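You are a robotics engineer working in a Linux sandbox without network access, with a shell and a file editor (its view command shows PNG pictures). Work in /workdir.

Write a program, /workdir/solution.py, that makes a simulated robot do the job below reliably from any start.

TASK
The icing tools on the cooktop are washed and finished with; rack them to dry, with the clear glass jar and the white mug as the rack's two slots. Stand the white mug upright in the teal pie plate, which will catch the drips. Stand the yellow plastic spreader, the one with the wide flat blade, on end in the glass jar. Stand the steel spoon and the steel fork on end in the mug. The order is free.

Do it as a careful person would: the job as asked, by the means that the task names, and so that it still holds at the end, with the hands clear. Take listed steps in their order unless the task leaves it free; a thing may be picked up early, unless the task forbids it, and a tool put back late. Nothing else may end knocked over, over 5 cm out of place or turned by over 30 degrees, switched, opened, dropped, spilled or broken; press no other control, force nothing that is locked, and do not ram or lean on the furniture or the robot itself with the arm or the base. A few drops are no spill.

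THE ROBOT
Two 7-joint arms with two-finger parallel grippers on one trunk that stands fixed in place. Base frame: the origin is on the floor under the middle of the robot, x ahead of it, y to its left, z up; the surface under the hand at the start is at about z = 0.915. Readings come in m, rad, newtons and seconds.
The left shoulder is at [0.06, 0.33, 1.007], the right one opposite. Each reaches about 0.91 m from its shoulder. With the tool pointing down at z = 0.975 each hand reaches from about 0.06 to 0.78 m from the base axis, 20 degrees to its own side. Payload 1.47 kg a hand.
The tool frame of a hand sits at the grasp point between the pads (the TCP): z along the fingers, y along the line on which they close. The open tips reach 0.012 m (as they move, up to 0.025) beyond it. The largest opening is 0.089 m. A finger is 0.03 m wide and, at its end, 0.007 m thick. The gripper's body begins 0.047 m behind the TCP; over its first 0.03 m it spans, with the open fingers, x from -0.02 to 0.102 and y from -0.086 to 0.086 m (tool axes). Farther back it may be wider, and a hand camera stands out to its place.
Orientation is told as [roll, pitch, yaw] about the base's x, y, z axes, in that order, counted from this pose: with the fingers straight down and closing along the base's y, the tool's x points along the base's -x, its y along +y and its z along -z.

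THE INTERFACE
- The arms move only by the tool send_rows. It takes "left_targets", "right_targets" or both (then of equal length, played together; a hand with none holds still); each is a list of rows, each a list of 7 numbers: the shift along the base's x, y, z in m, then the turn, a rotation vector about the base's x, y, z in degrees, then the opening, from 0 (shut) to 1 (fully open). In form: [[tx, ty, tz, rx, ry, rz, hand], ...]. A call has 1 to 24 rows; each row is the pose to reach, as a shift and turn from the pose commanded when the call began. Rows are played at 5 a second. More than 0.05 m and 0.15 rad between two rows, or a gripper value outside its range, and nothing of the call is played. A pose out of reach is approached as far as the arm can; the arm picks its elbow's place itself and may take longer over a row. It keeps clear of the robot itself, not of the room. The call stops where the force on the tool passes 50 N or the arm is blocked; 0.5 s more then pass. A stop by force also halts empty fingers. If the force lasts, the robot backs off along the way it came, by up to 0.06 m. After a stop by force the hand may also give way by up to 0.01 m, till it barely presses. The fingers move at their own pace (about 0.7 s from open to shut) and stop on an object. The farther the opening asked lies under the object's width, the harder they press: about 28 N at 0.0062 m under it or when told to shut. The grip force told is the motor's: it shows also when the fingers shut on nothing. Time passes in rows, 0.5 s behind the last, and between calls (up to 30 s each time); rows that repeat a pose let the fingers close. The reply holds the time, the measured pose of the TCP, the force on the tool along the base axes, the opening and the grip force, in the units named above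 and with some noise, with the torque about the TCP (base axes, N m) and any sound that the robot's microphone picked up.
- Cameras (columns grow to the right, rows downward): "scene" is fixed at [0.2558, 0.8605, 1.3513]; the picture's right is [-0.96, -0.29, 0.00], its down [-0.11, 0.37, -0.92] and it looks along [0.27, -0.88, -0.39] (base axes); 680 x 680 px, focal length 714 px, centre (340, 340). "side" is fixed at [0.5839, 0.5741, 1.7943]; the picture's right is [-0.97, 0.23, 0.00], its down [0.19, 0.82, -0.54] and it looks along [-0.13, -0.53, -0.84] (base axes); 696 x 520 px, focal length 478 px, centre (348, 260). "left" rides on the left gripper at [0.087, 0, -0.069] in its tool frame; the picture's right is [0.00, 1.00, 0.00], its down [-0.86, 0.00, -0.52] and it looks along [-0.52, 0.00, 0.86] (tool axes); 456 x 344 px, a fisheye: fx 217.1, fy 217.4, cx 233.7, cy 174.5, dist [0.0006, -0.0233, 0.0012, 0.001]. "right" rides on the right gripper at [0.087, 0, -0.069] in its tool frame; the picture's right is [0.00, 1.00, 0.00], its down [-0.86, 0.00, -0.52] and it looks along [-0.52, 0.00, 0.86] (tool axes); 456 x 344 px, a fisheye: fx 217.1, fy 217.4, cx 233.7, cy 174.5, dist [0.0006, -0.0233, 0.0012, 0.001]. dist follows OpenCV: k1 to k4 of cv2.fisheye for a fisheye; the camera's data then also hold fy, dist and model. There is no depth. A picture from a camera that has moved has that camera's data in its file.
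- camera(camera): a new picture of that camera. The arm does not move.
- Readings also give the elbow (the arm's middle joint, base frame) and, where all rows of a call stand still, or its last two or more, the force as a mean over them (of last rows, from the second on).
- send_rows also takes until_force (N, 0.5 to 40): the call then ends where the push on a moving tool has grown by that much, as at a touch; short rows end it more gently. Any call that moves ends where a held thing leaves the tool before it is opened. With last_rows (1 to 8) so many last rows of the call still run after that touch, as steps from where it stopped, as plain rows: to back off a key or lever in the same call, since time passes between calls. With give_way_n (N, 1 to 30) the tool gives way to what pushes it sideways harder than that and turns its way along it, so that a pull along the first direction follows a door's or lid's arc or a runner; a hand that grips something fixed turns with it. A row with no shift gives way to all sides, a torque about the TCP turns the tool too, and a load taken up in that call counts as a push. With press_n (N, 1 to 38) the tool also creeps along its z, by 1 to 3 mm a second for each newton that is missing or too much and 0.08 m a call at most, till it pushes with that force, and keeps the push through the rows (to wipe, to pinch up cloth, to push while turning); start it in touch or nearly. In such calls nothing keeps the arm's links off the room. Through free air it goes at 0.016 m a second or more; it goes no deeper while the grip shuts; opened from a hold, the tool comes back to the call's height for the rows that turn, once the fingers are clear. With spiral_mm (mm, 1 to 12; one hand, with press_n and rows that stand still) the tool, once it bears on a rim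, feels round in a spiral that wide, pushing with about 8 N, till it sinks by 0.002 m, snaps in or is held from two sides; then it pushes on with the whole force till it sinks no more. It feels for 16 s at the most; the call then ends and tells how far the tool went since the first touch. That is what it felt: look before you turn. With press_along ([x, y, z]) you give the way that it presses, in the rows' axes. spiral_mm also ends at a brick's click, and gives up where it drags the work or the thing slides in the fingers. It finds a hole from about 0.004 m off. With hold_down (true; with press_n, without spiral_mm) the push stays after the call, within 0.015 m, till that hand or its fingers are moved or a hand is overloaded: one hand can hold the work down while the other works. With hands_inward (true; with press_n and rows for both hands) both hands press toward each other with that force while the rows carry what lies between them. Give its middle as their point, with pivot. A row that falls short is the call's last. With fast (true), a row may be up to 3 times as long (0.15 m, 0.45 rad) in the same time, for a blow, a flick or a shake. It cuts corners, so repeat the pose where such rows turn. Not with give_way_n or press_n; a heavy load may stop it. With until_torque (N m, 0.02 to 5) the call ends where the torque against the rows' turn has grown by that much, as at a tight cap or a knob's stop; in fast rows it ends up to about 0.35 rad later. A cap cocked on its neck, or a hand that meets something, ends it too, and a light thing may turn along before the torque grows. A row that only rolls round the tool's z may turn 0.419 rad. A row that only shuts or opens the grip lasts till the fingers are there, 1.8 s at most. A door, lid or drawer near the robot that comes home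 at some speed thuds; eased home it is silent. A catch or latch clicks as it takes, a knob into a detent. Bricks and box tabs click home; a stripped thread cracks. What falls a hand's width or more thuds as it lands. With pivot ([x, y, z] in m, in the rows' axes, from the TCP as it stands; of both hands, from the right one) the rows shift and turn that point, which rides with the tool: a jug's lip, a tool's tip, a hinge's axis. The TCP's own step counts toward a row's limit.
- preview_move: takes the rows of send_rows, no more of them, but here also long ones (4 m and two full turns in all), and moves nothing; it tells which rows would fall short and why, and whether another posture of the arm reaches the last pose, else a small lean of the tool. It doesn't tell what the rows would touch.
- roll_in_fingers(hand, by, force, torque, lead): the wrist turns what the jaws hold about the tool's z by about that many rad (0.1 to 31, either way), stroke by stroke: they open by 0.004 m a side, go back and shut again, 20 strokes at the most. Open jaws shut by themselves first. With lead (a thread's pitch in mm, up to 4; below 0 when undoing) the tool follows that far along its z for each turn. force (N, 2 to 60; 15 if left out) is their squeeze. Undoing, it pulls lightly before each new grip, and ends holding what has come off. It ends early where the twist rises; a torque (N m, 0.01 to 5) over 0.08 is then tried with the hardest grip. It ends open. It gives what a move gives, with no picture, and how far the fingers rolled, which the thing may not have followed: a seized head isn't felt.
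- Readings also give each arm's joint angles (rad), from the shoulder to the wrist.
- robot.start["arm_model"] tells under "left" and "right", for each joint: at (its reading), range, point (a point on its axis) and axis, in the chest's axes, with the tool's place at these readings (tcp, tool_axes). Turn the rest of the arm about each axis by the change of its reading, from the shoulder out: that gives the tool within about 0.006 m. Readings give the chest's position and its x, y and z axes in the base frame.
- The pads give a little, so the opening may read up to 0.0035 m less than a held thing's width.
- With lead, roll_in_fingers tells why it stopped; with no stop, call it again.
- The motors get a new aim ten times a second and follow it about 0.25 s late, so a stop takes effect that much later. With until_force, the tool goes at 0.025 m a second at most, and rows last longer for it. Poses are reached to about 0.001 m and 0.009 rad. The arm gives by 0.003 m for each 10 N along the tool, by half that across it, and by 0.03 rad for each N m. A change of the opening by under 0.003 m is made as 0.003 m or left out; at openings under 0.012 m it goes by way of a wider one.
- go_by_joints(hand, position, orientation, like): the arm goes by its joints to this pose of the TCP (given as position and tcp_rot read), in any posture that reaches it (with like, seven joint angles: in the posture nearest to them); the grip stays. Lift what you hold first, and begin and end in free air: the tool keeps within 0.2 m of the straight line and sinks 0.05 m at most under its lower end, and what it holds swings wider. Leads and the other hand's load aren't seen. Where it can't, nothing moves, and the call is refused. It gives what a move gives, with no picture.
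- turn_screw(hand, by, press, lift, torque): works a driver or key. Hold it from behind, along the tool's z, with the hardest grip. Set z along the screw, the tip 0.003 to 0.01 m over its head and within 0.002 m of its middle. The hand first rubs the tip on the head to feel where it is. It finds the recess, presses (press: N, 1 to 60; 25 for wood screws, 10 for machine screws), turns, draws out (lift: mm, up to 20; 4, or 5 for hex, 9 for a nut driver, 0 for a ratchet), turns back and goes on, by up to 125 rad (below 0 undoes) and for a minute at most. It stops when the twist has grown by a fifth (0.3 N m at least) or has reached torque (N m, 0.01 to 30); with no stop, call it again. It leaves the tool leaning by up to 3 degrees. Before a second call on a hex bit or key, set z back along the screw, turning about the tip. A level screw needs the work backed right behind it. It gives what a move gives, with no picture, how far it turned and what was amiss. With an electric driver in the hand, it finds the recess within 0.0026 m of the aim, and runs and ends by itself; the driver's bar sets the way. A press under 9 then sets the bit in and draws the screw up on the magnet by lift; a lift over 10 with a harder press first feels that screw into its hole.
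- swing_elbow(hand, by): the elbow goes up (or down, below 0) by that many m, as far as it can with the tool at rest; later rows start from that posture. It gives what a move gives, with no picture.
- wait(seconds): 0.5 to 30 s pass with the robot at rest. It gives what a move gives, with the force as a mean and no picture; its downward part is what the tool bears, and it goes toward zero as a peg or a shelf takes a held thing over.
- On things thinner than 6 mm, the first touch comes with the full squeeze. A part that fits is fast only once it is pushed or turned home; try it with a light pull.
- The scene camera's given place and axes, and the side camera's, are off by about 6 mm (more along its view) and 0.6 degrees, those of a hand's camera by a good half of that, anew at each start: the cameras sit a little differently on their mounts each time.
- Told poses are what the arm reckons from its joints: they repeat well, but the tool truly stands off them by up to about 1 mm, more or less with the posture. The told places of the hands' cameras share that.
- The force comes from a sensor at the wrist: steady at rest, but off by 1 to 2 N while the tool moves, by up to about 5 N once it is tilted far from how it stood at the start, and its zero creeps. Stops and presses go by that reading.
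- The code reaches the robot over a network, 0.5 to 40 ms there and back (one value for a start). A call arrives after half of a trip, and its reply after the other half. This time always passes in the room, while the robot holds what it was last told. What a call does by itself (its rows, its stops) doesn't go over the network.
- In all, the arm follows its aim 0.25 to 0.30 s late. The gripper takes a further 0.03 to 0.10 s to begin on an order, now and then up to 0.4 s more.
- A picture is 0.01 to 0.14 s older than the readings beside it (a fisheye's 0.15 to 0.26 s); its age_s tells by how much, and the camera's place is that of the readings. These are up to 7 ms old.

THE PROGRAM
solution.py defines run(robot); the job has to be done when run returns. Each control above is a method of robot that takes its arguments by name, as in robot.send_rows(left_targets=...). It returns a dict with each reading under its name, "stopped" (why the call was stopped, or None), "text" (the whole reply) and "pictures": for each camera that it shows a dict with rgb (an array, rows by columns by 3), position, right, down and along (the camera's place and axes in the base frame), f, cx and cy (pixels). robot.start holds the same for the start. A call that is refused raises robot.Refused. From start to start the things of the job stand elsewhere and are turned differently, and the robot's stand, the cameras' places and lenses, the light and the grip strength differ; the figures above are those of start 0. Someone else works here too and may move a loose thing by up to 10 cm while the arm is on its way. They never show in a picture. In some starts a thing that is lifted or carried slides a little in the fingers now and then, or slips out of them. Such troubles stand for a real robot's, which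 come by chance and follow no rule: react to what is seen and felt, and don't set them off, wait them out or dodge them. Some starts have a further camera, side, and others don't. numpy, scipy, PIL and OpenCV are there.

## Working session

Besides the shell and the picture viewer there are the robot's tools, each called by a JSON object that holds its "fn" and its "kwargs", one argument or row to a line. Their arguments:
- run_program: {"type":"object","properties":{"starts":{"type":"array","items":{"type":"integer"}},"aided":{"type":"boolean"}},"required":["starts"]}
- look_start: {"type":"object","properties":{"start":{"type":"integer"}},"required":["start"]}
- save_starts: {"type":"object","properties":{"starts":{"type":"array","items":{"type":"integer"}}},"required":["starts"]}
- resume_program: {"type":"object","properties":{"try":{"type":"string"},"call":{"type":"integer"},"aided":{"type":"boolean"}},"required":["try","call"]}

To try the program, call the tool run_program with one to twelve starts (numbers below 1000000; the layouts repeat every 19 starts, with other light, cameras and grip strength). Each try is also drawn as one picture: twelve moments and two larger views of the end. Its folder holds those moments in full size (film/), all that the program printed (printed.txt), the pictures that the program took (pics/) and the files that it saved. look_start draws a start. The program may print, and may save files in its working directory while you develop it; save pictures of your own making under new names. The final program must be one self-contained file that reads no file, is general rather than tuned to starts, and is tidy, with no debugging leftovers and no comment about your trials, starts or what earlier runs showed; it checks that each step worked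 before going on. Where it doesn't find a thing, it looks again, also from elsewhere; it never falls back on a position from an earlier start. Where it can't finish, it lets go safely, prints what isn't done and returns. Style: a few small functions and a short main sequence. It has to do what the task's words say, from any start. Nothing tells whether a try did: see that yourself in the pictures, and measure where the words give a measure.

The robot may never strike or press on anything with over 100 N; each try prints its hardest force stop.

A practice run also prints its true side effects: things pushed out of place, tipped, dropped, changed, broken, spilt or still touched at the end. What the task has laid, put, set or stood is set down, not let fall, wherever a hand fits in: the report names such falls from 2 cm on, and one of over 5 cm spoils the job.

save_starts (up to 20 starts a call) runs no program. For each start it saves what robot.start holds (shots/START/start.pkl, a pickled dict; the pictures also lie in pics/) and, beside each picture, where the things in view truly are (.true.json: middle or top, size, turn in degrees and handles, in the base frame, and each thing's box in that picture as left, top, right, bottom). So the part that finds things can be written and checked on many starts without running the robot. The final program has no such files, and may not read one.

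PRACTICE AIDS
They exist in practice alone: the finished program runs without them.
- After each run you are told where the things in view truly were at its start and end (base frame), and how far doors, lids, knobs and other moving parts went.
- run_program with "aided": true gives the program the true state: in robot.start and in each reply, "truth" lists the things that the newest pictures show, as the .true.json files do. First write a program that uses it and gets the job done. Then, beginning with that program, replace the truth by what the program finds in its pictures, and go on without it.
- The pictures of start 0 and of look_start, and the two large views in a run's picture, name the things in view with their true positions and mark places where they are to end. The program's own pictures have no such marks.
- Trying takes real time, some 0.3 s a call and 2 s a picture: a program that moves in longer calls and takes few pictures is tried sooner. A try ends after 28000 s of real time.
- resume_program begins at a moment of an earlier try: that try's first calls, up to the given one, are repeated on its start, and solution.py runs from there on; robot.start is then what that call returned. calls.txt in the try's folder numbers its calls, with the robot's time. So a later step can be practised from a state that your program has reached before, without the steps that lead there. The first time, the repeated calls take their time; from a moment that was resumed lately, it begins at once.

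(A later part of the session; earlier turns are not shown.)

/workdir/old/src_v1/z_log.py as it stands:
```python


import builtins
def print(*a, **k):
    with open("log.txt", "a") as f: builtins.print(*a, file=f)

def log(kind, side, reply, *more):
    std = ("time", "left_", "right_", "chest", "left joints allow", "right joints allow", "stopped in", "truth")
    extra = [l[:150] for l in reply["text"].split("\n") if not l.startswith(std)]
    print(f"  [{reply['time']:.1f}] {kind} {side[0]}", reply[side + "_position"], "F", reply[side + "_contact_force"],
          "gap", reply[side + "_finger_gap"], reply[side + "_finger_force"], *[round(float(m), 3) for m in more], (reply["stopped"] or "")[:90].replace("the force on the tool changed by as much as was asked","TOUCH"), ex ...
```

```bash
cd /workdir && cat src/e_eyes.py src/z_log.py
```

```text
# ---------------------------------------------------------------- keeping track of things

THINGS = ["mug", "plate", "spreader", "fork", "spoon", "jar"]
RACK = {"mug": "plate", "spreader": "jar", "fork": "mug", "spoon": "mug"}
TWIN = {"fork": "spoon", "spoon": "fork"}
# Evidence enough to find a thing anew, to see that it is where it was, and to see that it is gone.
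FOUND, STILL_THERE, GONE = 0.15, 0.03, -0.04
# Corners of where a hand may go to look, and of where it waits, from the bowl's axis.
LOOKOUT = {"left": ([-.4, -.05, 1.11], [.12, .5, 1.3]), "right": ([-.4, -.24, 1.11], [.02, .2, 1.3])}
WAITING = {"left": ([-.38, .36, 1.19], [-.27, .46, 1.24]), "right": ([-.38, -.22, 1.19], [-.27, -.14, 1.24])}


class Lost(Trouble):
    """A thing is not to be found."""


class Eyes:
    """Looks with the hands' cameras and tells the room where things are."""

    def __init__(self, robot):
        self.robot, self.room = robot, Room()
        self.arms = left, right = [Arm(robot, side, self.room) for side in SHOULDER]
        left.other, right.other = right, left
        self.mounts = {side: Pose([0, 0, 0]) for side in SHOULDER}
        self.rechecked = set()  # things that were doubted, but found where they had been

    def first_view(self, arm):
        return View(self.robot.start["pictures"][arm.side], arm.side, arm.gap)

    def view(self, arm):
        view = View(self.robot.camera(camera=arm.side)["pictures"][arm.side], arm.side, arm.gap)
        view.pose = view.pose @ self.mounts[arm.side]
        if self.room.origin is not None:
            view.blockers = arm.other.shapes()[:OWN_BALLS]
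        return view

    def get_bearings(self):
        """Find the kitchen, correct the cameras by it, and find the things."""
        views = [self.first_view(arm) for arm in self.arms]
        while (origin := find_cooktop(views)) is None:
            if len(views) > 6:
                raise Lost("the cooktop is not to be seen")
            for arm in self.arms:
                arm.line(Pose(arm.aim.pos + 0.02 * UP, Rotation.from_euler("y", -0.25).as_matrix() @ arm.aim.rot))
                views.append(self.view(arm))
        self.room.set_origin(origin)
        tour = self.tour()
        views += [next(tour) for _ in range(5)]
        self.mounts, origin = calibrate(views, origin)
        self.room.set_origin(origin)
        for view in views:
            view.pose = view.pose @ self.mounts[view.side]
        self.search(THINGS, views[2:], tour)

    def sight(self, arm, tools, points, facing=UP):
        """How well the arm's camera would show each point (m) from each tool pose (n)."""
        cameras = tools @ CAMERA
        toward = cameras.pos[:, None] - points
        shows = self.first_view(arm).shows(points, [*self.room.fixed, *arm.other.shapes()[:OWN_BALLS]], cameras)
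        return shows * np.abs(unit(toward) @ facing) * (0.28 / np.linalg.norm(toward, axis=2)).clip(0, 1) ** 2

    def aim_at(self, arm, points, need, box, facing=UP, before=()):
        """Take the hand to where, in the box, its camera shows the points best, away from the views before."""
        count, rng = 300, arm.rng
        places = self.room.origin + rng.uniform(*box[arm.side], (count, 3))
        along = unit(points[rng.choice(len(points), count, p=need / need.sum())] - places - 0.09 * UP)
        right = unit(np.cross(heading(rng.uniform(0, 2 * np.pi, count)), along))
        pitch = Rotation.from_euler("x", -rng.uniform(0, 0.35, (count, 1))).as_matrix()
        tools = Pose(places, np.stack([right, np.cross(along, right), along], -1) @ pitch @ CAMERA.rot.T)
        sight = self.sight(arm, tools, points, facing)
        cost = -5 * sight @ need / ((sight @ need).max() + 1e-9)
        cost += 30 * (0.25 - np.linalg.norm(places - arm.other.at.pos, axis=1)).clip(0)
        for view in before:
            cost += 20 * (0.13 - np.linalg.norm((tools @ CAMERA).pos - view.pose.pos, axis=1)).clip(0)
        best = np.argsort(cost)[:120]
        return sight[best[arm.hover(tools[best], 0.001 * UP, cost[best], extra=self.room.raised_top(0.14))]]

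    def tour(self, near=None):
        """Endless views of the cooktop by the free hands, each of what is least seen, first around the pose near."""
        corners = self.room.origin[:2] + COOKTOP
        flat = grid(corners[0] + 0.02, corners[1], 0.055, TOP + 0.01).reshape(-1, 3)
        points = np.vstack([flat, flat[flat[:, 1] < self.room.origin[1] + 0.1] + 0.11 * UP])
        points = points[gaps(points[:, None], 0.02, self.room.fixed) > 0]
        need = np.ones(len(points)) if near is None else np.exp(-np.linalg.norm((points - near.pos)[:, :2], axis=1) / 0.06)
        views = []
        while True:
            on_left = need @ (points[:, 1] > self.room.origin[1] + 0.08) > need.sum() / 2
            arm = self.arms[0 if on_left else 1]
            arm = arm.other if arm.held else arm
            need = need * (1 - 0.75 * self.aim_at(arm, points, need, LOOKOUT, before=views))
            views.append(self.view(arm))
            yield views[-1]

    def stand_by(self, arm):
        """Take the hand out of the way, to its own side, looking at the rack."""
        low, high = self.room.origin + WAITING[arm.side]
        if (arm.at.pos < low - 0.01).any() or (arm.at.pos > high + 0.01).any():
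            points = self.room.origin + grid((-.27, -.1), (-.14, .25), 0.05, 1.0).reshape(-1, 3)
            self.aim_at(arm, points, np.ones(len(points)), WAITING)

    def covers(self, name):
        """The shapes that may hide a thing."""
        loads = [shape for arm in self.arms if arm.held != name for shape in arm.shapes()[OWN_BALLS:]]
        return loads + self.room.without([name, "top", "jar", "plate", "spoon", "fork", *self.room.doubtful])

    def fit(self, name, views, pose):
        """The level pose near the given one that suits the views best, and the evidence for it."""
        spread = [0.003, 0.003, 0, 0, 0, 0 if name in ROUND else 0.03]
        return refine(judge(views, name, pose, self.covers(name)), pose, spread)

    def mistaken(self, name, views, pose, evidence):
        """Whether what was found is really another thing."""
        others = set(self.room.poses) - self.room.doubtful - ({"plate"} if name != "jar" else set())
        if name != "plate" and (gaps(pose.carry(OUTLINES[name][:, :3])[:, None], 0.002, self.room.only(others)) < 0).mean() > 0.3:
            return True
        return TWIN.get(name) in self.room.doubtful and self.fit(TWIN[name], views, pose)[1] > evidence

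    def find(self, name, views):
        """Note a thing that is in doubt, if the views show it anywhere on the cooktop."""
        places = likely_places(views, name, *self.room.origin[:2] + COOKTOP, self.covers(name))
        for pose, evidence in sorted((self.fit(name, views, pose) for pose in places), key=lambda fit: -fit[1]):
            note("find", name, len(views), "%.2f" % evidence, pose.pos.round(3))
            if evidence > FOUND and not self.mistaken(name, views, pose, evidence):
                unmoved = name in self.room.poses and pose.near(self.room.poses[name], 0.01, 0.3)
                (self.rechecked.add if unmoved else self.rechecked.discard)(name)
                self.room.put(name, pose)
                return

    def search(self, names, views, tour):
        """Find the things in the views, taking more of them as needed."""
        for _ in range(6):
            for name in names:
                if name in self.room.doubtful:
                    self.find(name, views)
            if not self.room.doubtful.intersection(names):
                return
            views.append(next(tour))

    def where(self, name):
        """The pose of a thing, searched for if it is in doubt."""
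        if name in self.room.doubtful:
            tour = self.tour(self.room.poses.get(name))
            self.search([name], [next(tour), next(tour)], tour)
            if name in self.room.doubtful:
                raise Lost(f"the {name} is not to be found")
        return self.room.poses[name]

    def follow(self, name, views):
        """Correct a thing's pose by the views, or else doubt it; tells whether it is about where it was."""
        old = self.room.poses[name]
        pose, evidence = self.fit(name, views, old)
        note("follow", name, "%.2f" % evidence, (pose.pos - old.pos).round(3))
        if evidence > STILL_THERE:
            self.room.put(name, pose)
            return pose.near(old, 0.012, 0.2)
        if name not in self.rechecked or evidence < GONE:
            self.room.doubtful.add(name)
        return name not in self.room.doubtful

    def views_of(self, arm, pose):
        """A view by the arm, and one by the other arm if that shows the place."""
        other = arm.other
        shown = self.first_view(other).shows(pose.pos + OUTLINES["jar"][:, :3], self.room.fixed, other.at @ CAMERA)
        return [self.view(arm)] + ([self.view(other)] if shown.mean() > 0.5 else [])

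    def confirm(self, name, arm):
        """Look at a thing again; tells whether it is about where it was."""
        return self.follow(name, self.views_of(arm, self.room.poses[name]) if arm.held else [self.view(arm)])

    def check_hold(self, arm):
        """See with both cameras how the spreader has slid in the fingers; gives the views."""
        views, pose = [self.view(arm), self.view(arm.other)], arm.at @ arm.hold
        pose, evidence = refine(judge(views, "spreader", pose, self.covers("spreader")), pose,
                                [0.004, 0.001, 0.004, 0.01, 0.05, 0.01], arm.at)
        note("hold", arm.held, "%.2f" % evidence, ((arm.at.inverse() @ pose).pos - arm.hold.pos).round(3))
        if evidence > FOUND:
            arm.hold = arm.at.inverse() @ pose
        return views

    def watch(self, arm):
        """Have the other hand look at the face of the held spreader and at the jar; tells whether that has stayed."""
        held = arm.at @ arm.hold
        points = np.vstack([held.carry(OUTLINES["spreader"][::5, :3]), self.where("jar").carry(OUTLINES["jar"][::9, :3])])
        self.aim_at(arm.other, points, np.ones(len(points)), LOOKOUT, held.rot[:, 2])
        return self.follow("jar", self.check_hold(arm))

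    def standing(self, name, views):
        """Whether the views show a thing standing in its vessel, about as it was left; it is then noted so."""
        vessel, left = self.room.poses[RACK[name]], self.room.poses[name]
        if name == "mug":
            return (self.follow("plate", views) & self.follow("mug", views)
                    and np.linalg.norm(self.room.poses["mug"].pos - self.room.poses["plate"].pos) < 0.025)
        tries, tip = ways_to_stand(name, vessel.pos + 0.006 * UP), -FOOT[name][None]
        tries = tries[np.linalg.norm((tries.carry(tip) - left.carry(tip))[:, 0, :2], axis=1) < 0.06]
        if not len(tries.pos):
            return False
        seen = judge(views, name if name == "spreader" else "handle", tries[0], self.covers(name), pull=0)
        scores = np.concatenate([seen(tries[k:k + 1000]) for k in range(0, len(tries.pos), 1000)])
        pose, evidence = refine(seen, tries[scores.argmax()], [0.001, 0.002, 0.002, 0.2, 0.02, 0.02])
        note("standing", name, "%.2f" % evidence)
        if evidence > FOUND:
            self.room.put(name, pose)
        return evidence > FOUND

    def racked(self, name, views):
        """Whether a thing stands where it should, by the views or by further ones from elsewhere."""
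        vessel, thing = self.room.poses.get(RACK[name]), self.room.poses.get(name)
        if not vessel or not thing or np.linalg.norm((thing.pos - vessel.pos)[:2]) > 0.06:
            return False
        points = np.vstack([thing.carry(OUTLINES[name][::5, :3]), vessel.carry(OUTLINES[RACK[name]][::9, :3])])
        for arm in self.arms + self.arms:
            if self.standing(name, views):
                return True
            self.aim_at(arm, points, np.ones(len(points)), LOOKOUT, before=views)
            views.append(self.view(arm))
        self.room.doubtful.add(name)
        return self.standing(name, views)


import builtins, json
def note(*a):
    with open("log.txt", "a") as f: builtins.print(*a, file=f)
def print(*a):
    note("PRINT", *a); builtins.print(*a)

class Spy:
    """Dev wrapper: logs calls, keeps the truth, and records it with each picture."""
    def __init__(self, robot):
        self.r, self.start, self.Refused, self.known, self.tag, self.arms, self.n = robot, robot.start, robot.Refused, {}, '', (), 0
        self.take(robot.start)
    def take(self, reply):
        for t in reply.get('truth') or []:
            if t['name'] not in ('mug', 'pie plate', 'glass jar', 'plastic spreader', 'spoon', 'fork'): continue
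            old = self.known.get(t['name']); self.known[t['name']] = t
            arm = [a for a in self.arms if a.held and a.held in t['name']]
            if arm and 'left_position' in reply:
                a = arm[0]; at = Pose(reply[a.side + '_position'], Rotation.from_euler('xyz', reply[a.side + '_tcp_rot']).as_matrix() @ TOOL_DOWN)
                mid = {'mug': [.018, 0, .047], 'spreader': [0, 0, .008], 'spoon': [0, 0, .009], 'fork': [0, 0, .011]}[a.held]
                d = at.inverse().carry(np.array([t['centre']]))[0] - a.hold.carry(np.array([mid]))[0]
                note('      inhand', a.held, 'off(tool) mm', (d * 1000).round().astype(int), 'tilt', t['tilt'], 'yaw', t['yaw'], 'z', t['foot_top_z'])
            elif not arm and old and (np.linalg.norm(np.subtract(old['centre'], t['centre'])) > .003):
                note('      MOVED', t['name'], old['centre'], '->', t['centre'], 'yaw', old['yaw'], t['yaw'], 'tilt', t['tilt'], t['foot_top_z'])
    def move(self, kind, side, reply, more=''):
        std = ("time", "left_", "right_", "chest", "left joints allow", "right joints allow", "stopped in", "truth")
        extra = [l[:150] for l in reply["text"].split("\n") if not l.startswith(std)]
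        self.n += 1
        note(f"  {self.n} [{reply['time']:.1f}] {kind} {side[0]}", np.round(reply[side + "_position"], 3), "F", reply[side + "_contact_force"], "gap", reply[side + "_finger_gap"], more,
             (reply["stopped"] or "")[:120].replace("the force on the tool changed by as much as was asked", "TOUCH"), extra or "")
        self.take(reply); return reply
    def go_by_joints(self, **k):
        try: r = self.r.go_by_joints(**k)
        except self.Refused as e: self.n += 1; note('REFUSED', e, k, [a.q.tolist() for a in self.arms]); raise
        d = np.abs(np.subtract(r[k['hand'] + '_joint angles'], k['like'])).max()
        return self.move('go', k['hand'], r, 'dq %.2f' % d if d > .12 else '')
    def send_rows(self, **k):
        return self.move('line', 'left' if 'left_targets' in k else 'right', self.r.send_rows(**k))
    def wait(self, **k):
        return self.move('wait', 'left', self.r.wait(**k))
    def camera(self, **k):
        r = self.r.camera(**k); self.n += 1; note(f'  {self.n} pic', k['camera'], self.tag); self.take(r)
        with open('shots.jsonl', 'a') as f:
            f.write(json.dumps(dict(n=self.n, camera=k['camera'], tag=self.tag, seen=[t['name'] for t in r.get('truth') or []], truth=self.known, 
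                arms={a.side: dict(q=a.q.tolist(), gap=a.gap, pos=a.at.pos.tolist(), rot=a.at.rot.tolist(), held=a.held, hold=a.held and [a.hold.pos.tolist(), a.hold.rot.tolist()]) for a in self.arms})) + '\n')
        return r

NAMES = {'mug': 'mug', 'plate': 'pie plate', 'jar': 'glass jar', 'spreader': 'plastic spreader', 'spoon': 'spoon', 'fork': 'fork'}
def true_pose(name, t):
    yaw = np.radians(t['yaw']) if name not in ('plate', 'jar') else 0.0
    pos = np.array([*t['centre'][:2], t['foot_top_z'][0]])
    if name == 'mug': pos -= .018 * heading(yaw)
    return Pose(pos, turned(yaw))
_run, _init, _put = run, Eyes.__init__, Room.put
SPY = []
def init(self, robot):
    _init(self, robot); robot.arms = self.arms
def put(self, name, pose):
    _put(self, name, pose); t = SPY[-1].known.get(NAMES[name])
    if t and t['tilt'] < 20:
        T = true_pose(name, t); d = T.inverse() @ pose; e = [*(d.pos[:2] * 1000), np.degrees(np.arctan2(d.rot[1, 0], d.rot[0, 0]))]
        if np.abs(e).max() > 4.5: note('      ERR', name, np.round(e))
Eyes.__init__, Room.put = init, put
def tagged(method, tag):
    f = getattr(Eyes, method)
    def g(self, *a, **k):
        SPY[-1].tag = tag + (' ' + a[0] if a and isinstance(a[0], str) else ''); return f(self, *a, **k)
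    setattr(Eyes, method, g)
for m, t in (('get_bearings', 'survey'), ('where', 'search'), ('confirm', 'confirm'), ('check_hold', 'hold spreader'), ('racked', 'racked')): tagged(m, t)
def run(robot):
    SPY.append(Spy(robot)); _run(SPY[-1])
```

```bash
cd /workdir && cat src/f_job.py; cat lg.py
```

```text
# ---------------------------------------------------------------- taking and setting down

# What the fingers read when they have a thing in the right way.
GAPS = {"mug": (.004, .012), "spreader": (.022, .03), "spoon": (EMPTY_GAP, .013), "fork": (EMPTY_GAP, .013)}
# The grip on the spreader's blade, from either edge: slanted, with the camera toward the handle.
BLADE_SLANT = np.radians(35)
BLADE_GRIPS = Pose([[.086, -.008 * s, .001] for s in (1, -1)], np.array([
    [[-np.sin(BLADE_SLANT), 0, -np.cos(BLADE_SLANT)], [-s * np.cos(BLADE_SLANT), 0, s * np.sin(BLADE_SLANT)], [0, s, 0]]
    for s in (1, -1)]))
OPENING = {"mug": .045, "spreader": .056, "spoon": .04, "fork": .04}
PINCH = {"mug": 0, "spreader": -.045, "spoon": -.022, "fork": -.022}


def rim_grips():
    """Ways to pinch the mug's wall from above, opposite its handle, and their costs."""
    tilt, side = mesh(np.radians([0, 15, 30, 40, -15, -30]), [1, -1])
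    rot = tool_axes(side * np.pi / 2, tilt)
    return Pose(np.tile([-0.036, 0, 0.08], (len(tilt), 1)), rot), np.abs(tilt)


def handle_grips(name):
    """Ways to take a lying tool by its handle, and their costs: endless for those that only serve to shift it."""
    lean, flip, aside = mesh(np.radians([-55, -45, -30, -15, 0, 15, 30, 45, 55]), [0, 1], [0, 0.03])
    rot = tool_axes(np.pi * flip, lean * (1 - 2 * flip))
    pos = np.outer(PINCH[name] + aside, [1, 0, 0]) - 0.012 * rot[:, :, 2]
    pos[:, 2] = 0.001 + 0.0252 * np.cos(lean) + 0.015 * np.abs(np.sin(lean))
    if name == "spreader":  # the hand has to leave room for the other one at the blade
        cost = np.where(lean >= np.where(flip, 0.5, -0.3), np.abs(lean - 0.2), np.inf)
    else:
        cost = 0.6 * np.abs(lean - 0.6) + 0.6 * (1 - flip)
    return Pose(pos, rot), np.where(aside, np.inf, cost)


def swung(name, angles):
    """Turns about the upright through the place where a thing is pinched."""
    return Pose([PINCH[name], 0, 0], turned(angles)) @ Pose([-PINCH[name], 0, 0])


def close_in(arm, eyes, name, options, back, cost, width=None, skip=()):
    """Hover at the best of some tool poses on a thing, look, and follow it if it is elsewhere; tells at which."""
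    for _ in range(4):
        thing = eyes.where(name)
        eyes.stand_by(arm.other)
        i = arm.hover(thing @ options, apply(thing.rot, back), cost, width, skip=[name, "top", *skip])
        if width is not None:
            arm.fingers(width[i])
        if eyes.watch(arm) if name == "jar" else eyes.confirm(name, arm):
            return i
    raise Trouble(f"the {name} does not show up where it is expected")


def pick(arm, eyes, name, grips, cost):
    """Take a thing with the best of the grips, turned about it as needed, and lift it; tells which grip."""
    angles = np.radians(np.arange(-120, 121, 15) if name == "mug" else [0, 15, -15, 30, -30, 45, -45])
    which, angle = mesh(np.arange(len(cost)), angles)
    options, cost = swung(name, angle) @ grips[which], cost[which]
    back, width = np.tile(0.1 * UP, (len(cost), 1)), np.full(len(cost), OPENING[name])
    if name != "mug":  # the fingers draw a tool into line, for which it needs room
        swept = (eyes.where(name) @ swung(name, angle)).carry(BALLS[name][:, :3])
        space = gaps(swept, BALLS[name][:, 3], arm.room.without([name, "top"]))
        lean = np.arccos(-options.rot[:, 2, 2].clip(-1))
        cost = cost + np.abs(angle) * (1 + 2 * lean) + 2 * angle ** 2 + 150 * (0.005 - space).clip(0) * (angle != 0)
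        back = 0.03 * UP - 0.06 * options.rot[:, :, 2]
        width = np.minimum(width / np.cos(angle) + 0.015 * np.abs(np.tan(angle)), FULL_WIDTH)
    i = close_in(arm, eyes, name, options, back, cost, width)
    goal = eyes.where(name) @ options[i]
    arm.retreat = goal + eyes.where(name).rot @ back[i]
    arm.line(arm.retreat)
    blocked = arm.line(goal, until_force=3.5) and arm.at.pos[2] > goal.pos[2] + 0.005
    if not eyes.confirm(name, arm):
        raise Trouble(f"the {name} is not between the fingers")
    if blocked:
        raise Trouble(f"the fingers met something on their way to the {name}")
    arm.fingers(0)
    if not GAPS[name][0] < arm.gap < GAPS[name][1]:
        raise Trouble(f"the fingers missed the {name}")
    arm.held, arm.hold = name, arm.at.inverse() @ goal @ (options[i] if name == "mug" else grips[which[i]]).inverse()
    arm.room.forget(name)
    arm.line(goal + 0.02 * UP)
    arm.line(arm.retreat)
    return which[i]


def lower(arm, goal, early):
    """Lower the held thing toward the goal; tells whether it came to bear on something no more than early above it."""
    touched = arm.line(goal + 0.015 * unit(goal.pos - arm.aim.pos), until_force=4 if arm.held == "mug" else 2.5)
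    note("lower", arm.held, touched, "%.3f" % (arm.at.pos[2] - goal.pos[2]))
    return touched and arm.at.pos[2] < goal.pos[2] + early


def release(arm, width, back):
    name, pose = arm.held, arm.at @ arm.hold
    arm.fingers(width)
    arm.room.put(name, pose)
    arm.retreat = None
    arm.line(arm.aim + back)


def lay_down(arm):
    """Set the held thing on a free spot of the cooktop, where it is easy to take again."""
    name, room = arm.held, arm.room
    x, y, yaw = mesh(np.arange(-.23, .06, .04), np.arange(-.17, .45, .04), np.radians(np.arange(0, 360, 20)))
    spots = Pose(room.origin + np.stack([x, y, np.full_like(x, TOP)], -1), turned(yaw))
    balls = spots.carry(BALLS[name][:, :3])
    inside = np.minimum(balls[..., :2] - room.origin[:2] - COOKTOP[0], room.origin[:2] + COOKTOP[1] - balls[..., :2])
    space = np.minimum(inside.min((1, 2)) - 0.02, gaps(balls, BALLS[name][:, 3], room.without(["top"])))
    spots, space = spots[space > 0.015], space[space > 0.015]
    cost = 60 * (0.05 - space).clip(0) + arm.rng.uniform(0, 0.2, len(space))
    cost += 10 * (np.linalg.norm(spots.pos - SHOULDER[arm.side], axis=1) - 0.62).clip(0)
    cost += 0.3 * (1 - spots.rot[:, 0, 0])
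    goals = spots @ arm.hold.inverse()
    goal = goals[arm.hover(goals, 0.06 * UP, cost, OPENING[name], skip=["top"])]
    if not lower(arm, goal, 0.02):
        raise Trouble(f"the {name} does not come to rest on the cooktop")
    release(arm, arm.gap + 0.025, 0.08 * UP)


def nearer_arm(eyes, name):
    return eyes.arms[0 if eyes.where(name).pos[1] > eyes.room.origin[1] + 0.03 else 1]


def take_tool(eyes, name, rests=None):
    """Take a lying tool so that it can be stood up, first laying it nearer if it lies badly for that."""
    for _ in range(3):
        arm = nearer_arm(eyes, name)
        eyes.stand_by(arm.other)
        grips, cost = handle_grips(name)
        if rests is not None:
            cost[cost < 3] += arm.ease(rests, grips[cost < 3], 0.12 * UP, width=0.025, skip=["mug", "spoon", "fork"])
        fit = cost < 3
        if fit[pick(arm, eyes, name, grips, np.where(fit, cost, 3 + np.hypot(*grips.rot[:, :2, 2].T) + 5 * grips.pos[:, 0]))]:
            return arm
        lay_down(arm)
    raise Trouble(f"there is no good grip on the {name}")


def meeting(giver, taker):
    """Postures in which one hand offers the spreader's blade and the other stands ready, and the grip."""
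    count, rng = 900, giver.rng
    edge = rng.integers(0, 2, count)
    facing = MIRROR[taker.side] * rng.uniform(-0.3, 1.8, count)
    grips = Pose(giver.room.origin + rng.uniform([-.27, .05, 1.08], [-.1, .32, 1.26], (count, 3)),
                 tool_axes(facing + np.pi * (rng.random(count) < 0.3), rng.uniform(-1.2, 1.5, count), rng.normal(0, 0.5, count)))
    blades = grips @ BLADE_GRIPS[edge].inverse()
    offers = blades @ giver.hold.inverse()
    (give, of_give), (take, of_take) = giver.postures(offers, 4), taker.postures(grips, 4)
    give_clear = giver.slide(give, -0.09 * offers.rot[of_give, :, 2], skip=["other arm"])[1]
    ready, take_clear = taker.slide(take, 0.06 * blades.rot[of_take, :, 0], width=0.05, skip=["other arm"])
    i, j = np.nonzero((of_give[:, None] == of_take) & (give_clear[:, None] > 0.025) & (take_clear > 0.025))
    if not len(i):
        raise Trouble("the hands find no place to meet")
    (a, size_a), (b, size_b) = giver.balls(give[i]), taker.balls(take[j], 0.05)
    links, own = len(ARM_BALLS), len(size_b)
    apart = np.linalg.norm(a[:, :links, None] - b[:, None], axis=-1) - size_a[:links, None] - size_b
    apart = np.minimum(apart.min((1, 2)), (np.linalg.norm(a[:, :own, None] - b[:, None, :links], axis=-1)
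                                           - size_a[:own, None] - size_b[:links]).min((1, 2)))
    best = np.argmin(giver.effort(give[i]) + taker.effort(ready[j]) + 4 * blades.pos[of_give[i], 2]
                     + 100 * (0.05 - apart).clip(0))
    note("meeting", len(i), apart[best], blades.pos[of_give[i[best]]], blades.rot[of_give[i[best]], :, 0])
    return give[i[best]], ready[j[best]], BLADE_GRIPS[edge[of_give[i[best]]]]


def hand_over(giver, eyes):
    """Pass the spreader from a grip on its handle to the other hand's grip on its blade."""
    taker = giver.other
    taker.fingers(0.05)
    offer, ready, grip = meeting(giver, taker)
    for arm, q in ((giver, offer), (taker, ready)):
        way = arm.route(q)
        if way is None:
            raise Trouble("the hands find no way to each other")
        arm.go(way)
    eyes.check_hold(giver)
    blade = giver.at @ giver.hold
    taker.retreat = blade @ grip + 0.06 * blade.rot[:, 0]
    taker.line(taker.retreat)
    if taker.line(blade @ grip, until_force=4):
        raise Trouble("the hands met something at the spreader's blade")
    taker.fingers(0)
    if not EMPTY_GAP < taker.gap < 0.008:
        raise Trouble("the fingers missed the spreader's blade")
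    taker.held, taker.hold, taker.retreat = "spreader", grip.inverse(), None
    giver.fingers(0.06)
    giver.line(giver.aim + -0.09 * giver.aim.rot[:, 2])
    return taker


# ---------------------------------------------------------------- the job

ALL_ROUND = np.radians(np.arange(0, 360, 12))


def set_into(arm, eyes, vessel, rests, back, early, skip=(), cost=0 * ALL_ROUND):
    """Bring the held thing over a vessel and lower it into one of the poses in which it may rest there."""
    back = np.broadcast_to(back, rests.pos.shape)
    for _ in range(3):
        i = close_in(arm, eyes, vessel, rests @ arm.hold.inverse(), back, cost, skip=skip)
        goal = eyes.where(vessel) @ rests[i] @ arm.hold.inverse()
        arm.retreat = goal + eyes.where(vessel).rot @ back[i]
        arm.line(arm.retreat)
        if lower(arm, goal, early) and eyes.confirm(vessel, arm):
            return
        arm.line(arm.retreat)
        arm.variety += 0.5
    raise Trouble(f"the {arm.held} does not go into the {vessel}")


def stand_mug(eyes, name):
    plate, arm = eyes.where("plate"), nearer_arm(eyes, name)
    eyes.stand_by(arm.other)
    rests = Pose(np.tile(0.004 * UP, (len(ALL_ROUND), 1)), turned(ALL_ROUND))
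    grips, cost = rim_grips()
    cost += arm.ease(plate @ rests, grips, 0.1 * UP, width=0.04, skip=["plate", "mug"])
    pick(arm, eyes, name, grips, cost)
    set_into(arm, eyes, "plate", rests, 0.1 * UP, 0.012)
    release(arm, 0.04, 0.09 * UP)
    return arm


def stand_spreader(eyes, name):
    eyes.where("jar")
    arm = hand_over(take_tool(eyes, name), eyes)
    upright = turned(ALL_ROUND) @ Rotation.from_euler("y", -np.pi / 2).as_matrix()
    set_into(arm, eyes, "jar", Pose(0.004 * UP - upright @ FOOT[name], upright), 0.16 * UP, 0.02)
    release(arm, 0.03, 0.08 * UP)
    return arm


def stand_steel(eyes, name):
    """Stand a spoon or fork on its head in the mug, leaning away from the hand, and nested with any other one."""
    mug, first = eyes.where("mug"), eyes.room.poses.get(TWIN[name])
    ahead, cost = 0.002, 0 * ALL_ROUND
    if first and first.rot[2, 0] < -0.5:
        toward_hand = unit(mug.rot.T @ (mug.pos - first.carry(-FOOT[name][None])[0]) * [1, 1, 0])
        ahead, cost = 0.02, 2 * (1 - heading(ALL_ROUND) @ toward_hand)
    head_down = turned(ALL_ROUND) @ Rotation.from_euler("y", 78, degrees=True).as_matrix()
    rests = Pose(0.007 * UP + ahead * heading(ALL_ROUND) - head_down @ FOOT[name], head_down)
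    back = 0.12 * UP + (0.01 - ahead) * 1.3 * heading(ALL_ROUND)
    arm = take_tool(eyes, name, mug @ rests)
    set_into(arm, eyes, "mug", rests, back, 0.03, ["plate", "spoon", "fork"], cost)
    release(arm, 0.025, 0.04 * UP - 0.07 * arm.aim.rot[:, 2])
    return arm


STEPS = {"mug": stand_mug, "spreader": stand_spreader, "fork": stand_steel, "spoon": stand_steel}


def free_hand(arm):
    """Back a hand off the way it came, and set down what it holds."""
    for _ in range(4):
        try:
            if not arm.held and arm.width < 0.03:
                arm.fingers(arm.gap + 0.03)
            if arm.retreat:
                arm.line(arm.retreat)
            if arm.held:
                lay_down(arm)
            return
        except Trouble as trouble:
            print(f"While freeing the {arm.side} hand: {trouble}.")


def rack(eyes, name):
    """Stand one thing in its place and see that it does, trying again in other ways after a trouble."""
    for attempt in range(6):
        for arm in eyes.arms:
            arm.variety = 0.3 * attempt
        try:
            note("STEP", name)
            arm = STEPS[name](eyes, name)
            if eyes.racked(name, eyes.views_of(arm, eyes.where(RACK[name]))):
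                return
        except Trouble as trouble:
            print(f"With the {name}: {trouble}.")
            for arm in sorted(eyes.arms, key=lambda arm: bool(arm.held)):
                free_hand(arm)
            if isinstance(trouble, Lost):
                return


def not_racked(eyes):
    """Take the hands clear and see which things do not stand where they should."""
    for arm in eyes.arms:
        eyes.stand_by(arm)
    views = [eyes.view(arm) for arm in eyes.arms]
    return [name for name in RACK if not eyes.racked(name, views)]


def run(robot):
    eyes, undone = Eyes(robot), list(RACK)
    try:
        eyes.get_bearings()
        for _ in range(2):
            for name in undone:
                rack(eyes, name)
            undone = not_racked(eyes)
            if not undone:
                break
    except Trouble as trouble:
        print(f"Stopped: {trouble}.")
    for name in undone:
        print(f"Not done: the {name} is not seen standing in the {RACK[name]}.")
import sys,re,glob
# python3 lg.py RUNDIR [from [to]] : compact log
d=glob.glob('runs/*'+sys.argv[1])[-1]; a=int(sys.argv[2]) if len(sys.argv)>2 else 0; b=int(sys.argv[3]) if len(sys.argv)>3 else 9999
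n=0; last=None
for l in open(d+'/log.txt'):
    l=l.rstrip(); m=re.match(r'  (\d+) ',l)
    if m: n=int(m.group(1))
    if not a<=n<=b: continue
    if 'inhand' in l:
        k=re.search(r'mm (\[.*?\])',l).group(1); v=[int(x) for x in k[1:-1].split()]
        if last and max(abs(x-y) for x,y in zip(v,last))<2: continue
        last=v; print(l[5:]); continue
    if ' pic ' in l or (' go ' in l and 'dq' not in l and len(l)<85): continue
    if 'line' in l and len(sys.argv)<=2 and 'stopped' not in l and '[\'' not in l: continue
    if l.startswith(('hover','meeting')) and len(sys.argv)<=2: continue
    print(re.sub(r'stopped in row \d+ \(\w+ hand\): |; the commanded pose.*','',l)[:170])
```

{"fn": "run_program", "kwargs": {
  "starts": [7],
  "aided": true
}}

```text
start 7: the program ran to its end; ended at 229 s after 159 calls; force stops 0; side effects: none; picture: runs/007_start7/film.png
truly, at the start (base frame, m): mug middle [0.451, -0.333, 0.962], turned 66.0 degrees; pie plate middle [0.46, 0.005, 0.93], turned -90.0 degrees; plastic spreader middle [0.68, 0.16, 0.923], turned -93.0 degrees; cream jar top [0.437, -0.167, 0.919], turned 138.0 degrees; spoon middle [0.842, 0.136, 0.924], turned 53.0 degrees; mug range top [0.444, -0.349, 0.922], turned 66.0 degrees; fork middle [0.526, 0.342, 0.926], turned 4.0 degrees; glass jar middle [0.437, -0.167, 0.982], turned 138.0 degrees; silver mixer whisk middle [0.665, -0.15, 1.076], turned to -0.0 degrees (shut 0.0, open 360.0); mixing bowl middle [0.665, -0.15, 1.026], turned -90.0 degrees; silver mixer head middle [0.73, -0.15, 1.258], turned to -0.0 degrees (shut 0.0, open 50.0); silver mixer speed dial middle [0.77, -0.075, 1.26], turned to 0.0 degrees (shut 0.0, open 120.0)
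truly, at the end (base frame, m): mug middle [0.464, 0.021, 0.966], turned 84.0 degrees; pie plate middle [0.46, 0.005, 0.93], turned -90.0 degrees; plastic spreader middle [0.435, -0.164, 1.009], turned 70.0 degrees; cream jar top [0.436, -0.164, 0.919], turned 138.0 degrees; spoon middle [0.483, 0.006, 1.019], turned -166.0 degrees; mug range top [0.462, 0.003, 0.926], turned 84.0 degrees; fork middle [0.489, -0.003, 1.008], turned 165.0 degrees; glass jar middle [0.436, -0.164, 0.982], turned 138.0 degrees; silver mixer whisk middle [0.665, -0.15, 1.076], turned to -0.0 degrees (shut 0.0, open 360.0); mixing bowl middle [0.665, -0.15, 1.026], turned -90.0 degrees; silver mixer head middle [0.73, -0.15, 1.258], turned to -0.0 degrees (shut 0.0, open 50.0)
truly, parts that move: silver mixer whisk turns from 0 (shut) to 360 (open) degrees: -0 at the start, -0 to -0 on the way, -0 at the end; silver mixer head turns from 0 (shut) to 50 (open) degrees: -0 at the start, -0 to -0 on the way, -0 at the end; silver mixer speed dial turns from 0 (shut) to 120 (open) degrees: 0 at the start, 0 to 0 on the way, 0 at the end; front left burner knob turns from 0 (shut) to 270 (open) degrees: 0 at the start, 0 to 0 on the way, 0 at the end; back left burner knob turns from 0 (shut) to 270 (open) degrees: 0 at the start, 0 to 0 on the way, 0 at the end; back right burner knob turns from 0 (shut) to 270 (open) degrees: 0 at the start, 0 to 0 on the way, 0 at the end; front right burner knob turns from 0 (shut) to 270 (open) degrees: 0 at the start, 0 to 0 on the way, 0 at the end; oven dial turns from 0 (shut) to 280 (open) degrees: 0 at the start, 0 to 0 on the way, 0 at the end
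With the spreader: the spreader is not between the fingers.
```

View /workdir/runs/007_start7/film.png

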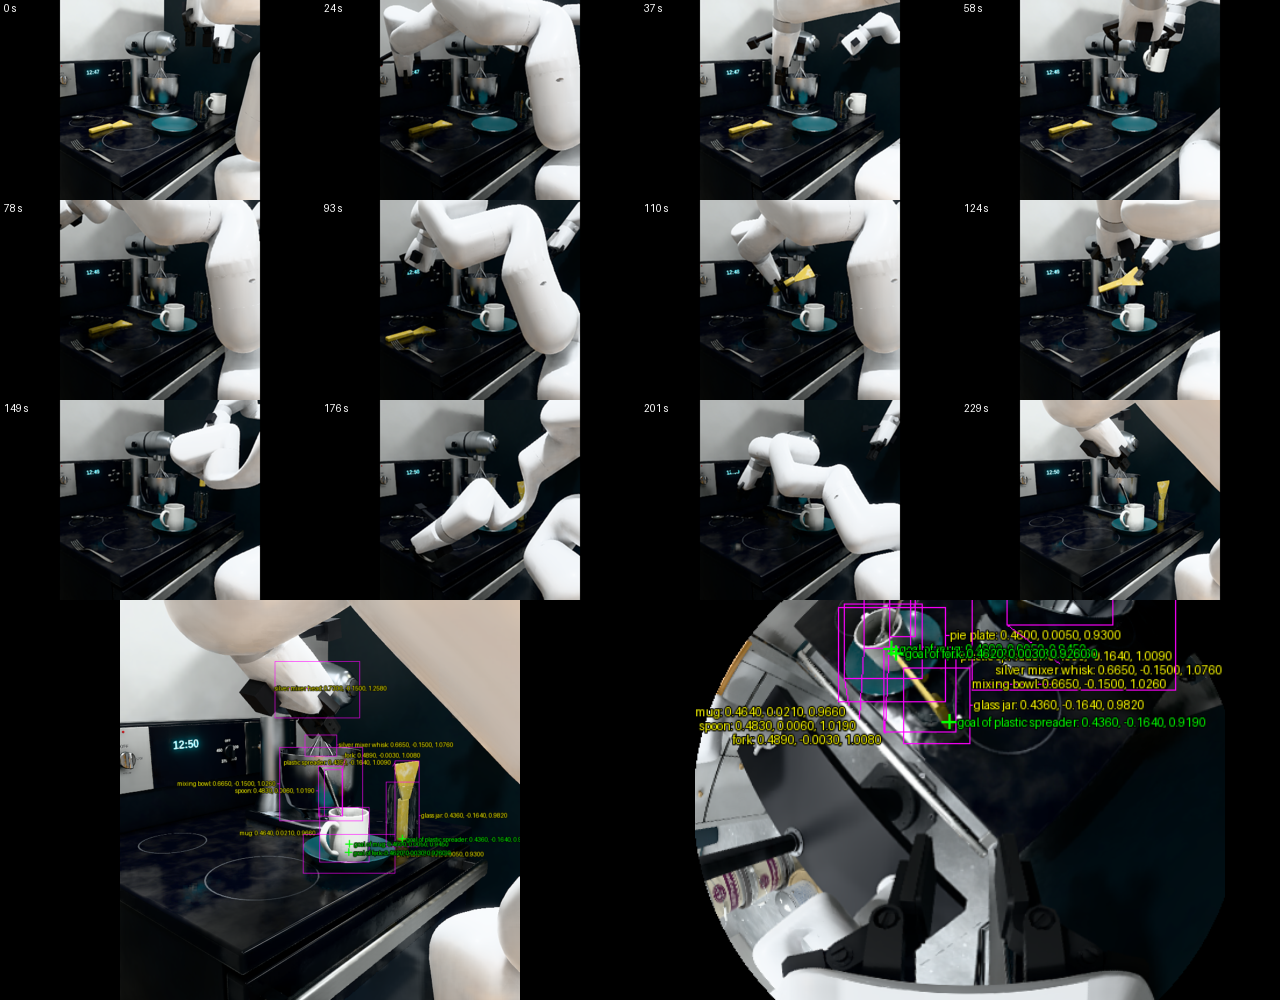

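```bash
cd /workdir && python3 lg.py 007_start7 0 999 | cut -c1-150
```

```text
hover right clear 0.022 cost -4.59 total -4.37 [ 1.1  -0.05 -0.65  1.55 -0.18  1.67 -2.02] 1
hover left clear 0.048 cost -4.97 total -4.65 [ 0.34  0.08 -0.03  1.54 -0.18  1.23 -1.15] 1
hover right clear 0.019 cost -4.60 total -4.22 [ 0.15  0.14 -0.47  1.28  0.45  2.03 -2.57] 2
hover left clear 0.046 cost -4.66 total -4.24 [ 0.5  -0.35  0.27  2.01 -0.15  1.19  0.94] 1
hover right clear 0.027 cost -3.37 total -3.24 [ 0.26  0.13 -0.41  1.36  0.52  1.48 -2.42] 1
find mug 5 0.61 [ 0.443 -0.349  0.915]
find plate 5 0.39 [0.46  0.004 0.915]
find spreader 5 0.34 [0.676 0.159 0.915]
find fork 5 0.12 [0.364 0.187 0.915]
find fork 5 0.10 [0.364 0.174 0.915]
find fork 5 0.09 [ 0.36  -0.103  0.915]
find fork 5 0.04 [ 0.36  -0.152  0.915]
find spoon 5 0.18 [0.841 0.134 0.915]
find jar 5 0.33 [ 0.436 -0.168  0.915]
hover left clear 0.022 cost -4.75 total -4.36 [0.06 0.23 0.02 1.56 0.53 0.78 0.77] 1
find fork 6 0.19 [0.848 0.139 0.915]
find fork 6 0.12 [0.364 0.187 0.915]
find fork 6 0.10 [0.364 0.174 0.915]
find fork 6 0.09 [ 0.36  -0.103  0.915]
hover right clear 0.067 cost -3.68 total -3.08 [-0.   -0.4  -0.15  2.08  0.61  0.83  0.6 ] 1
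find fork 7 0.19 [0.848 0.139 0.915]
find fork 7 0.11 [0.364 0.188 0.915]
find fork 7 0.09 [ 0.36  -0.103  0.915]
find fork 7 0.04 [ 0.36  -0.153  0.915]
hover left clear 0.062 cost -4.76 total -4.29 [ 0.09 -0.64  0.08  2.25  0.35  1.04  0.68] 1
find fork 8 0.30 [0.524 0.341 0.915]
STEP mug
hover left clear 0.159 cost -5.00 total -4.68 [ 0.2  -1.17 -0.04  2.42  0.41  1.17 -0.65] 1
  20 [43.0] go l [0.309 0.212 1.232] F [1.0, -0.1, 0.9] gap 0.0888 dq 2.74
hover right clear 0.015 cost 0.00 total 0.20 [-0.13 -0.38 -0.    2.05 -0.    1.47  0.55] 1
  22 [46.4] line r [ 0.421 -0.377  1.094] F [-0.1, 0.0, 0.2] gap 0.0452
follow mug 0.11 [0.002 0.002 0.   ]
  24 [47.2] line r [ 0.423 -0.376  1.095] F [-0.3, -0.2, 0.0] gap 0.0452
  25 [51.7] line r [ 0.423 -0.375  0.995] F [-0.2, 0.1, 0.3] gap 0.0452
follow mug 0.06 [ 0. -0.  0.]
  27 [53.3] line r [ 0.423 -0.375  0.995] F [0.0, 0.2, 0.2] gap 0.0076
  28 [54.0] line r [ 0.423 -0.375  1.014] F [0.3, 0.0, -2.8] gap 0.0076
 inhand mug off(tool) mm [0 1 0] tilt 2 yaw 66.0 z [0.931, 1.031]
  29 [55.6] line r [ 0.422 -0.375  1.095] F [-0.2, 0.0, -3.2] gap 0.0076
hover right clear 0.031 cost 0.00 total 0.32 [ 0.13  0.05  0.54  1.61 -0.02  1.49  1.05] 2
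follow plate 0.17 [0.003 0.002 0.   ]
  34 [60.7] line r [ 0.449 -0.028  1.1  ] F [-0.1, 0.0, -3.2] gap 0.0076
  35 [65.6] line r [ 0.45  -0.028  0.999] F [-0.1, -0.2, -2.2] gap 0.0076  TOUCH
lower mug True 0.000
follow plate 0.18 [-0.001 -0.     0.   ]
  38 [68.1] line r [ 0.45  -0.028  0.999] F [-0.3, -0.3, -0.1] gap 0.0399
  39 [69.6] line r [ 0.45  -0.028  1.089] F [-0.2, -0.1, -0.2] gap 0.0403
follow plate 0.26 [0.001 0.001 0.   ]
follow mug 0.25 [-0.001  0.    -0.   ]
STEP spreader
hover right clear 0.088 cost -5.00 total -4.39 [-0.28 -0.78  0.02  2.22  0.52  1.35 -1.28] 2
hover left clear 0.050 cost 0.06 total 1.09 [-0.28  0.64  0.6   1.09 -0.08  1.47  1.72] 1
  47 [81.2] line l [0.681 0.222 1.032] F [0.3, 0.2, -0.1] gap 0.0561
follow spreader 0.27 [ 0.001 -0.003  0.   ]
  49 [82.0] line l [0.683 0.22  1.032] F [0.3, 0.3, -0.2] gap 0.0561
  50 [86.1] line l [0.681 0.204 0.944] F [0.3, 0.2, 0.0] gap 0.0561
      MOVED plastic spreader [0.68, 0.16, 0.923] -> [0.672, 0.258, 0.923] yaw -93.0 -93.0 tilt 0 [0.915, 0.931]
follow spreader -0.25 [-0.002  0.     0.   ]
PRINT With the spreader: the spreader is not between the fingers.
  52 [87.8] line l [0.683 0.22  1.033] F [0.6, 0.7, -0.1] gap 0.0561
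  53 [88.5] line r [ 0.392 -0.305  1.198] F [-0.1, 0.0, -0.3] gap 0.0403
STEP spreader
hover left clear 0.058 cost -4.88 total -4.48 [-0.21  0.37  0.7   1.18 -0.2   1.54  1.26] 1
hover left clear 0.034 cost -4.82 total -4.50 [-0.27  0.41  0.74  1.33 -0.65  1.12 -0.48] 1
find spreader 2 0.26 [0.672 0.256 0.915]
hover left clear 0.027 cost 0.20 total 0.82 [-0.35  0.59  0.64  1.15 -0.34  1.5   1.75] 1
follow spreader 0.32 [0.    0.003 0.   ]
  60 [98.4] line l [0.674 0.305 1.031] F [0.0, 0.0, 0.1] gap 0.0561
  61 [102.6] line l [0.675 0.304 0.941] F [0.2, 0.1, -0.2] gap 0.0561
follow spreader 0.32 [-0.     0.001  0.   ]
  63 [104.2] line l [0.674 0.304 0.941] F [-0.1, 0.0, -0.1] gap 0.0261
  64 [105.1] line l [0.675 0.304 0.961] F [0.3, 0.1, -0.9] gap 0.0261
 inhand spreader off(tool) mm [-3  0  0] tilt 0 yaw -93.0 z [0.935, 0.951]
  65 [106.4] line l [0.674 0.305 1.031] F [0.1, 0.3, -0.6] gap 0.0261
  66 [107.8] line r [ 0.392 -0.305  1.198] F [-0.2, 0.1, -0.1] gap 0.0505
meeting 653 0.15401717460260694 [0.54054235 0.00490544 1.09747625] [-0.70592363 -0.6192045   0.34388606]
hold spreader 0.24 [-0.007 -0.002 -0.001]
  72 [114.9] line r [ 0.432 -0.087  1.153] F [-0.2, 0.2, -0.1] gap 0.0505
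 inhand spreader off(tool) mm [4 2 1] tilt 68 yaw -139.0 z [1.034, 1.17]
  73 [117.8] line r [ 0.476 -0.05   1.135] F [-0.3, 0.0, -0.2] gap 0.0505
  74 [119.3] line r [ 0.476 -0.051  1.135] F [0.3, -0.4, -0.1] gap 0.004
  75 [120.9] line l [0.559 0.053 1.092] F [1.1, -0.1, 1.3] gap 0.0601
 inhand spreader off(tool) mm [4 1 3] tilt 69 yaw -139.0 z [1.033, 1.17]
  76 [122.4] line l [0.514 0.123 1.126] F [1.1, -0.1, 1.2] gap 0.0601
hover left clear 0.119 cost -5.00 total -4.56 [-0.32 -0.99  0.07  2.43  0.94  1.36 -0.81] 1
hover right clear 0.046 cost 0.00 total 0.45 [-0.3  -0.48  0.25  1.82  0.68  1.54  2.  ] 2
hover left clear 0.028 cost -3.30 total -2.62 [ 0.11 -0.56  0.29  2.55  1.85  1.2   2.65] 1
hold spreader 0.50 [ 0.005 -0.001  0.003]
follow jar -0.03 [0.005 0.001 0.   ]
hover left clear 0.080 cost -2.12 total -1.31 [-0.   -0.46  0.3   2.15  1.02  1.2  -0.75] 1
 inhand spreader off(tool) mm [-1  3  0] tilt 90 yaw -109.0 z [1.074, 1.255]
hover left clear 0.042 cost -3.22 total -2.93 [-0.01 -0.84  0.76  2.41  0.93  0.73 -0.49] 1
find jar 2 0.28 [ 0.436 -0.166  0.915]
hover left clear 0.132 cost -5.00 total -4.43 [ 0.13 -0.49 -0.21  1.96  0.63  1.68 -1.72] 1
hover right clear 0.040 cost 0.00 total 0.13 [-0.25 -0.38  0.2   1.73  0.68  1.65  1.83] 2
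hover left clear 0.079 cost -3.25 total -2.76 [ 0.22 -0.93  0.32  2.68  1.67  0.84 -2.4 ] 1
hold spreader 0.60 [0.002 0.001 0.001]
follow jar 0.02 [0.003 0.001 0.   ]
  96 [149.4] line r [ 0.428 -0.166  1.262] F [-0.4, 0.0, -0.9] gap 0.004
 inhand spreader off(tool) mm [-3  2 -1] tilt 90 yaw 92.0 z [1.081, 1.262]
  97 [156.9] line r [ 0.428 -0.167  1.1  ] F [-0.3, -0.1, 0.0] gap 0.004  TOUCH
      MOVED glass jar [0.437, -0.167, 0.982] -> [0.436, -0.164, 0.982] yaw 138.0 138.0 tilt 0 [0.915, 1.05]
lower spreader True -0.003
follow jar 0.04 [0.001 0.002 0.   ]
  100 [158.5] line r [ 0.428 -0.167  1.1  ] F [-0.3, 0.2, -0.2] gap 0.03
  101 [160.0] line r [ 0.427 -0.167  1.18 ] F [-0.5, 0.2, -0.4] gap 0.03
standing spreader 0.40
STEP fork
hover right clear 0.066 cost -5.00 total -4.57 [-0.1  -0.69 -0.11  2.05  0.37  1.56 -0.93] 1
hover left clear 0.020 cost 0.22 total 0.52 [ 0.16 -0.62  0.21  2.78  1.87 -0.26 -1.54] 1
  108 [169.5] line l [0.444 0.336 1.007] F [0.5, -0.5, 1.5] gap 0.0399
follow fork 0.47 [ 0. -0.  0.]
  110 [170.3] line l [0.444 0.335 1.008] F [0.3, -0.5, 1.6] gap 0.0399
  111 [174.1] line l [0.493 0.338 0.943] F [0.8, -0.7, 1.3] gap 0.0399
follow fork 0.37 [-0.001 -0.001  0.   ]
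  113 [175.6] line l [0.493 0.338 0.943] F [0.8, -0.7, 1.3] gap 0.0089
  114 [176.6] line l [0.493 0.339 0.962] F [0.7, -0.3, 1.1] gap 0.0089
 inhand fork off(tool) mm [1 0 1] tilt 0 yaw 4.0 z [0.934, 0.956]
  115 [177.9] line l [0.443 0.336 1.006] F [0.5, -0.4, 1.2] gap 0.0089
hover left clear 0.052 cost 0.00 total 0.72 [ 0.45 -0.11  0.29  1.69 -0.18  1.21 -2.58] 2
REFUSED it found no way there; nothing moved {'hand': 'left', 'position': [0.4688508688488937, 0.20644382472096745, 1.1095720616093536], 'orientation'
follow mug 0.27 [-0.001  0.    -0.   ]
  123 [184.4] line l [0.465 0.005 1.175] F [0.4, -0.3, 0.5] gap 0.0089
  124 [190.1] line l [0.476 0.002 1.055] F [0.2, -0.5, 0.5] gap 0.0089  TOUCH
lower fork True 0.000
follow mug 0.33 [ 0.001 -0.001  0.   ]
      ERR mug [ 1.  0. -5.]
  127 [191.6] line l [0.476 0.002 1.055] F [0.3, -0.5, 0.5] gap 0.0244
      MOVED fork [0.486, 0.0, 1.019] -> [0.487, -0.007, 1.007] yaw 163.0 159.0 tilt 60 [0.917, 1.097]
  128 [193.3] line l [0.448 0.009 1.16 ] F [0.4, -0.1, 0.4] gap 0.0244
standing fork 0.39
STEP spoon
hover left clear 0.048 cost 2.98 total 4.04 [ 0.45  0.91 -0.15  0.69 -0.26  1.18  0.84] 1
  133 [200.7] line l [0.795 0.103 1.027] F [0.1, -0.5, 1.0] gap 0.0545
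follow spoon 0.38 [-0.001 -0.     0.   ]
  135 [201.4] line l [0.794 0.102 1.028] F [0.4, -0.5, 0.8] gap 0.0545
  136 [205.5] line l [0.822 0.115 0.946] F [0.5, -0.2, 0.9] gap 0.0545
follow spoon 0.36 [-0.     0.001  0.   ]
  138 [207.2] line l [0.822 0.114 0.949] F [0.2, 0.1, 4.8] gap 0.0026
      MOVED spoon [0.842, 0.136, 0.924] -> [0.847, 0.129, 0.929] yaw 53.0 32.0 tilt 91 [0.901, 0.958]
  139 [208.3] line l [0.821 0.114 0.965] F [0.3, -0.5, 0.5] gap 0.0026
 inhand spoon off(tool) mm [ 3 -4 -4] tilt 91 yaw 33.0 z [0.918, 0.973]
  140 [209.7] line l [0.794 0.102 1.027] F [0.3, -0.6, 0.2] gap 0.0026
hover left clear 0.053 cost 0.05 total 0.94 [ 0.8  -0.31  0.06  2.08 -0.74  0.85 -2.02] 2
REFUSED it found no way there; nothing moved {'hand': 'left', 'position': [0.7003347416578377, 0.09122300881844125, 1.1355273443626368], 'orientation'
follow mug 0.15 [-0.003  0.001 -0.   ]
  148 [217.2] line l [0.457 0.005 1.169] F [0.5, -0.8, 0.8] gap 0.0026
  149 [222.4] line l [0.446 0.006 1.063] F [0.3, -0.5, 1.0] gap 0.0026  TOUCH
 inhand spoon off(tool) mm [ 2 -4 -2] tilt 100 yaw -145.0 z [0.934, 1.128]
      MOVED fork [0.487, -0.007, 1.007] -> [0.488, -0.003, 1.007] yaw 159.0 165.0 tilt 61 [0.917, 1.097]
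lower spoon True 0.014
follow mug 0.34 [0.002 0.    0.   ]
  152 [223.9] line l [0.446 0.006 1.064] F [0.6, -0.7, 1.2] gap 0.0248
      MOVED spoon [0.462, 0.001, 1.031] -> [0.483, 0.006, 1.019] yaw -145.0 -166.0 tilt 102 [0.928, 1.111]
  153 [225.6] line l [0.394 0.01  1.151] F [0.7, -0.8, 1.1] gap 0.0248
standing spoon 0.45
hover left clear 0.120 cost -5.00 total -4.62 [ 0.68 -0.75 -0.55  2.17  0.46  1.4  -1.54] 1
follow plate 0.11 [-0.002  0.002  0.   ]
follow mug 0.13 [-0.001 -0.001 -0.   ]
standing spreader 0.22
standing fork 0.15
standing spoon 0.18
```

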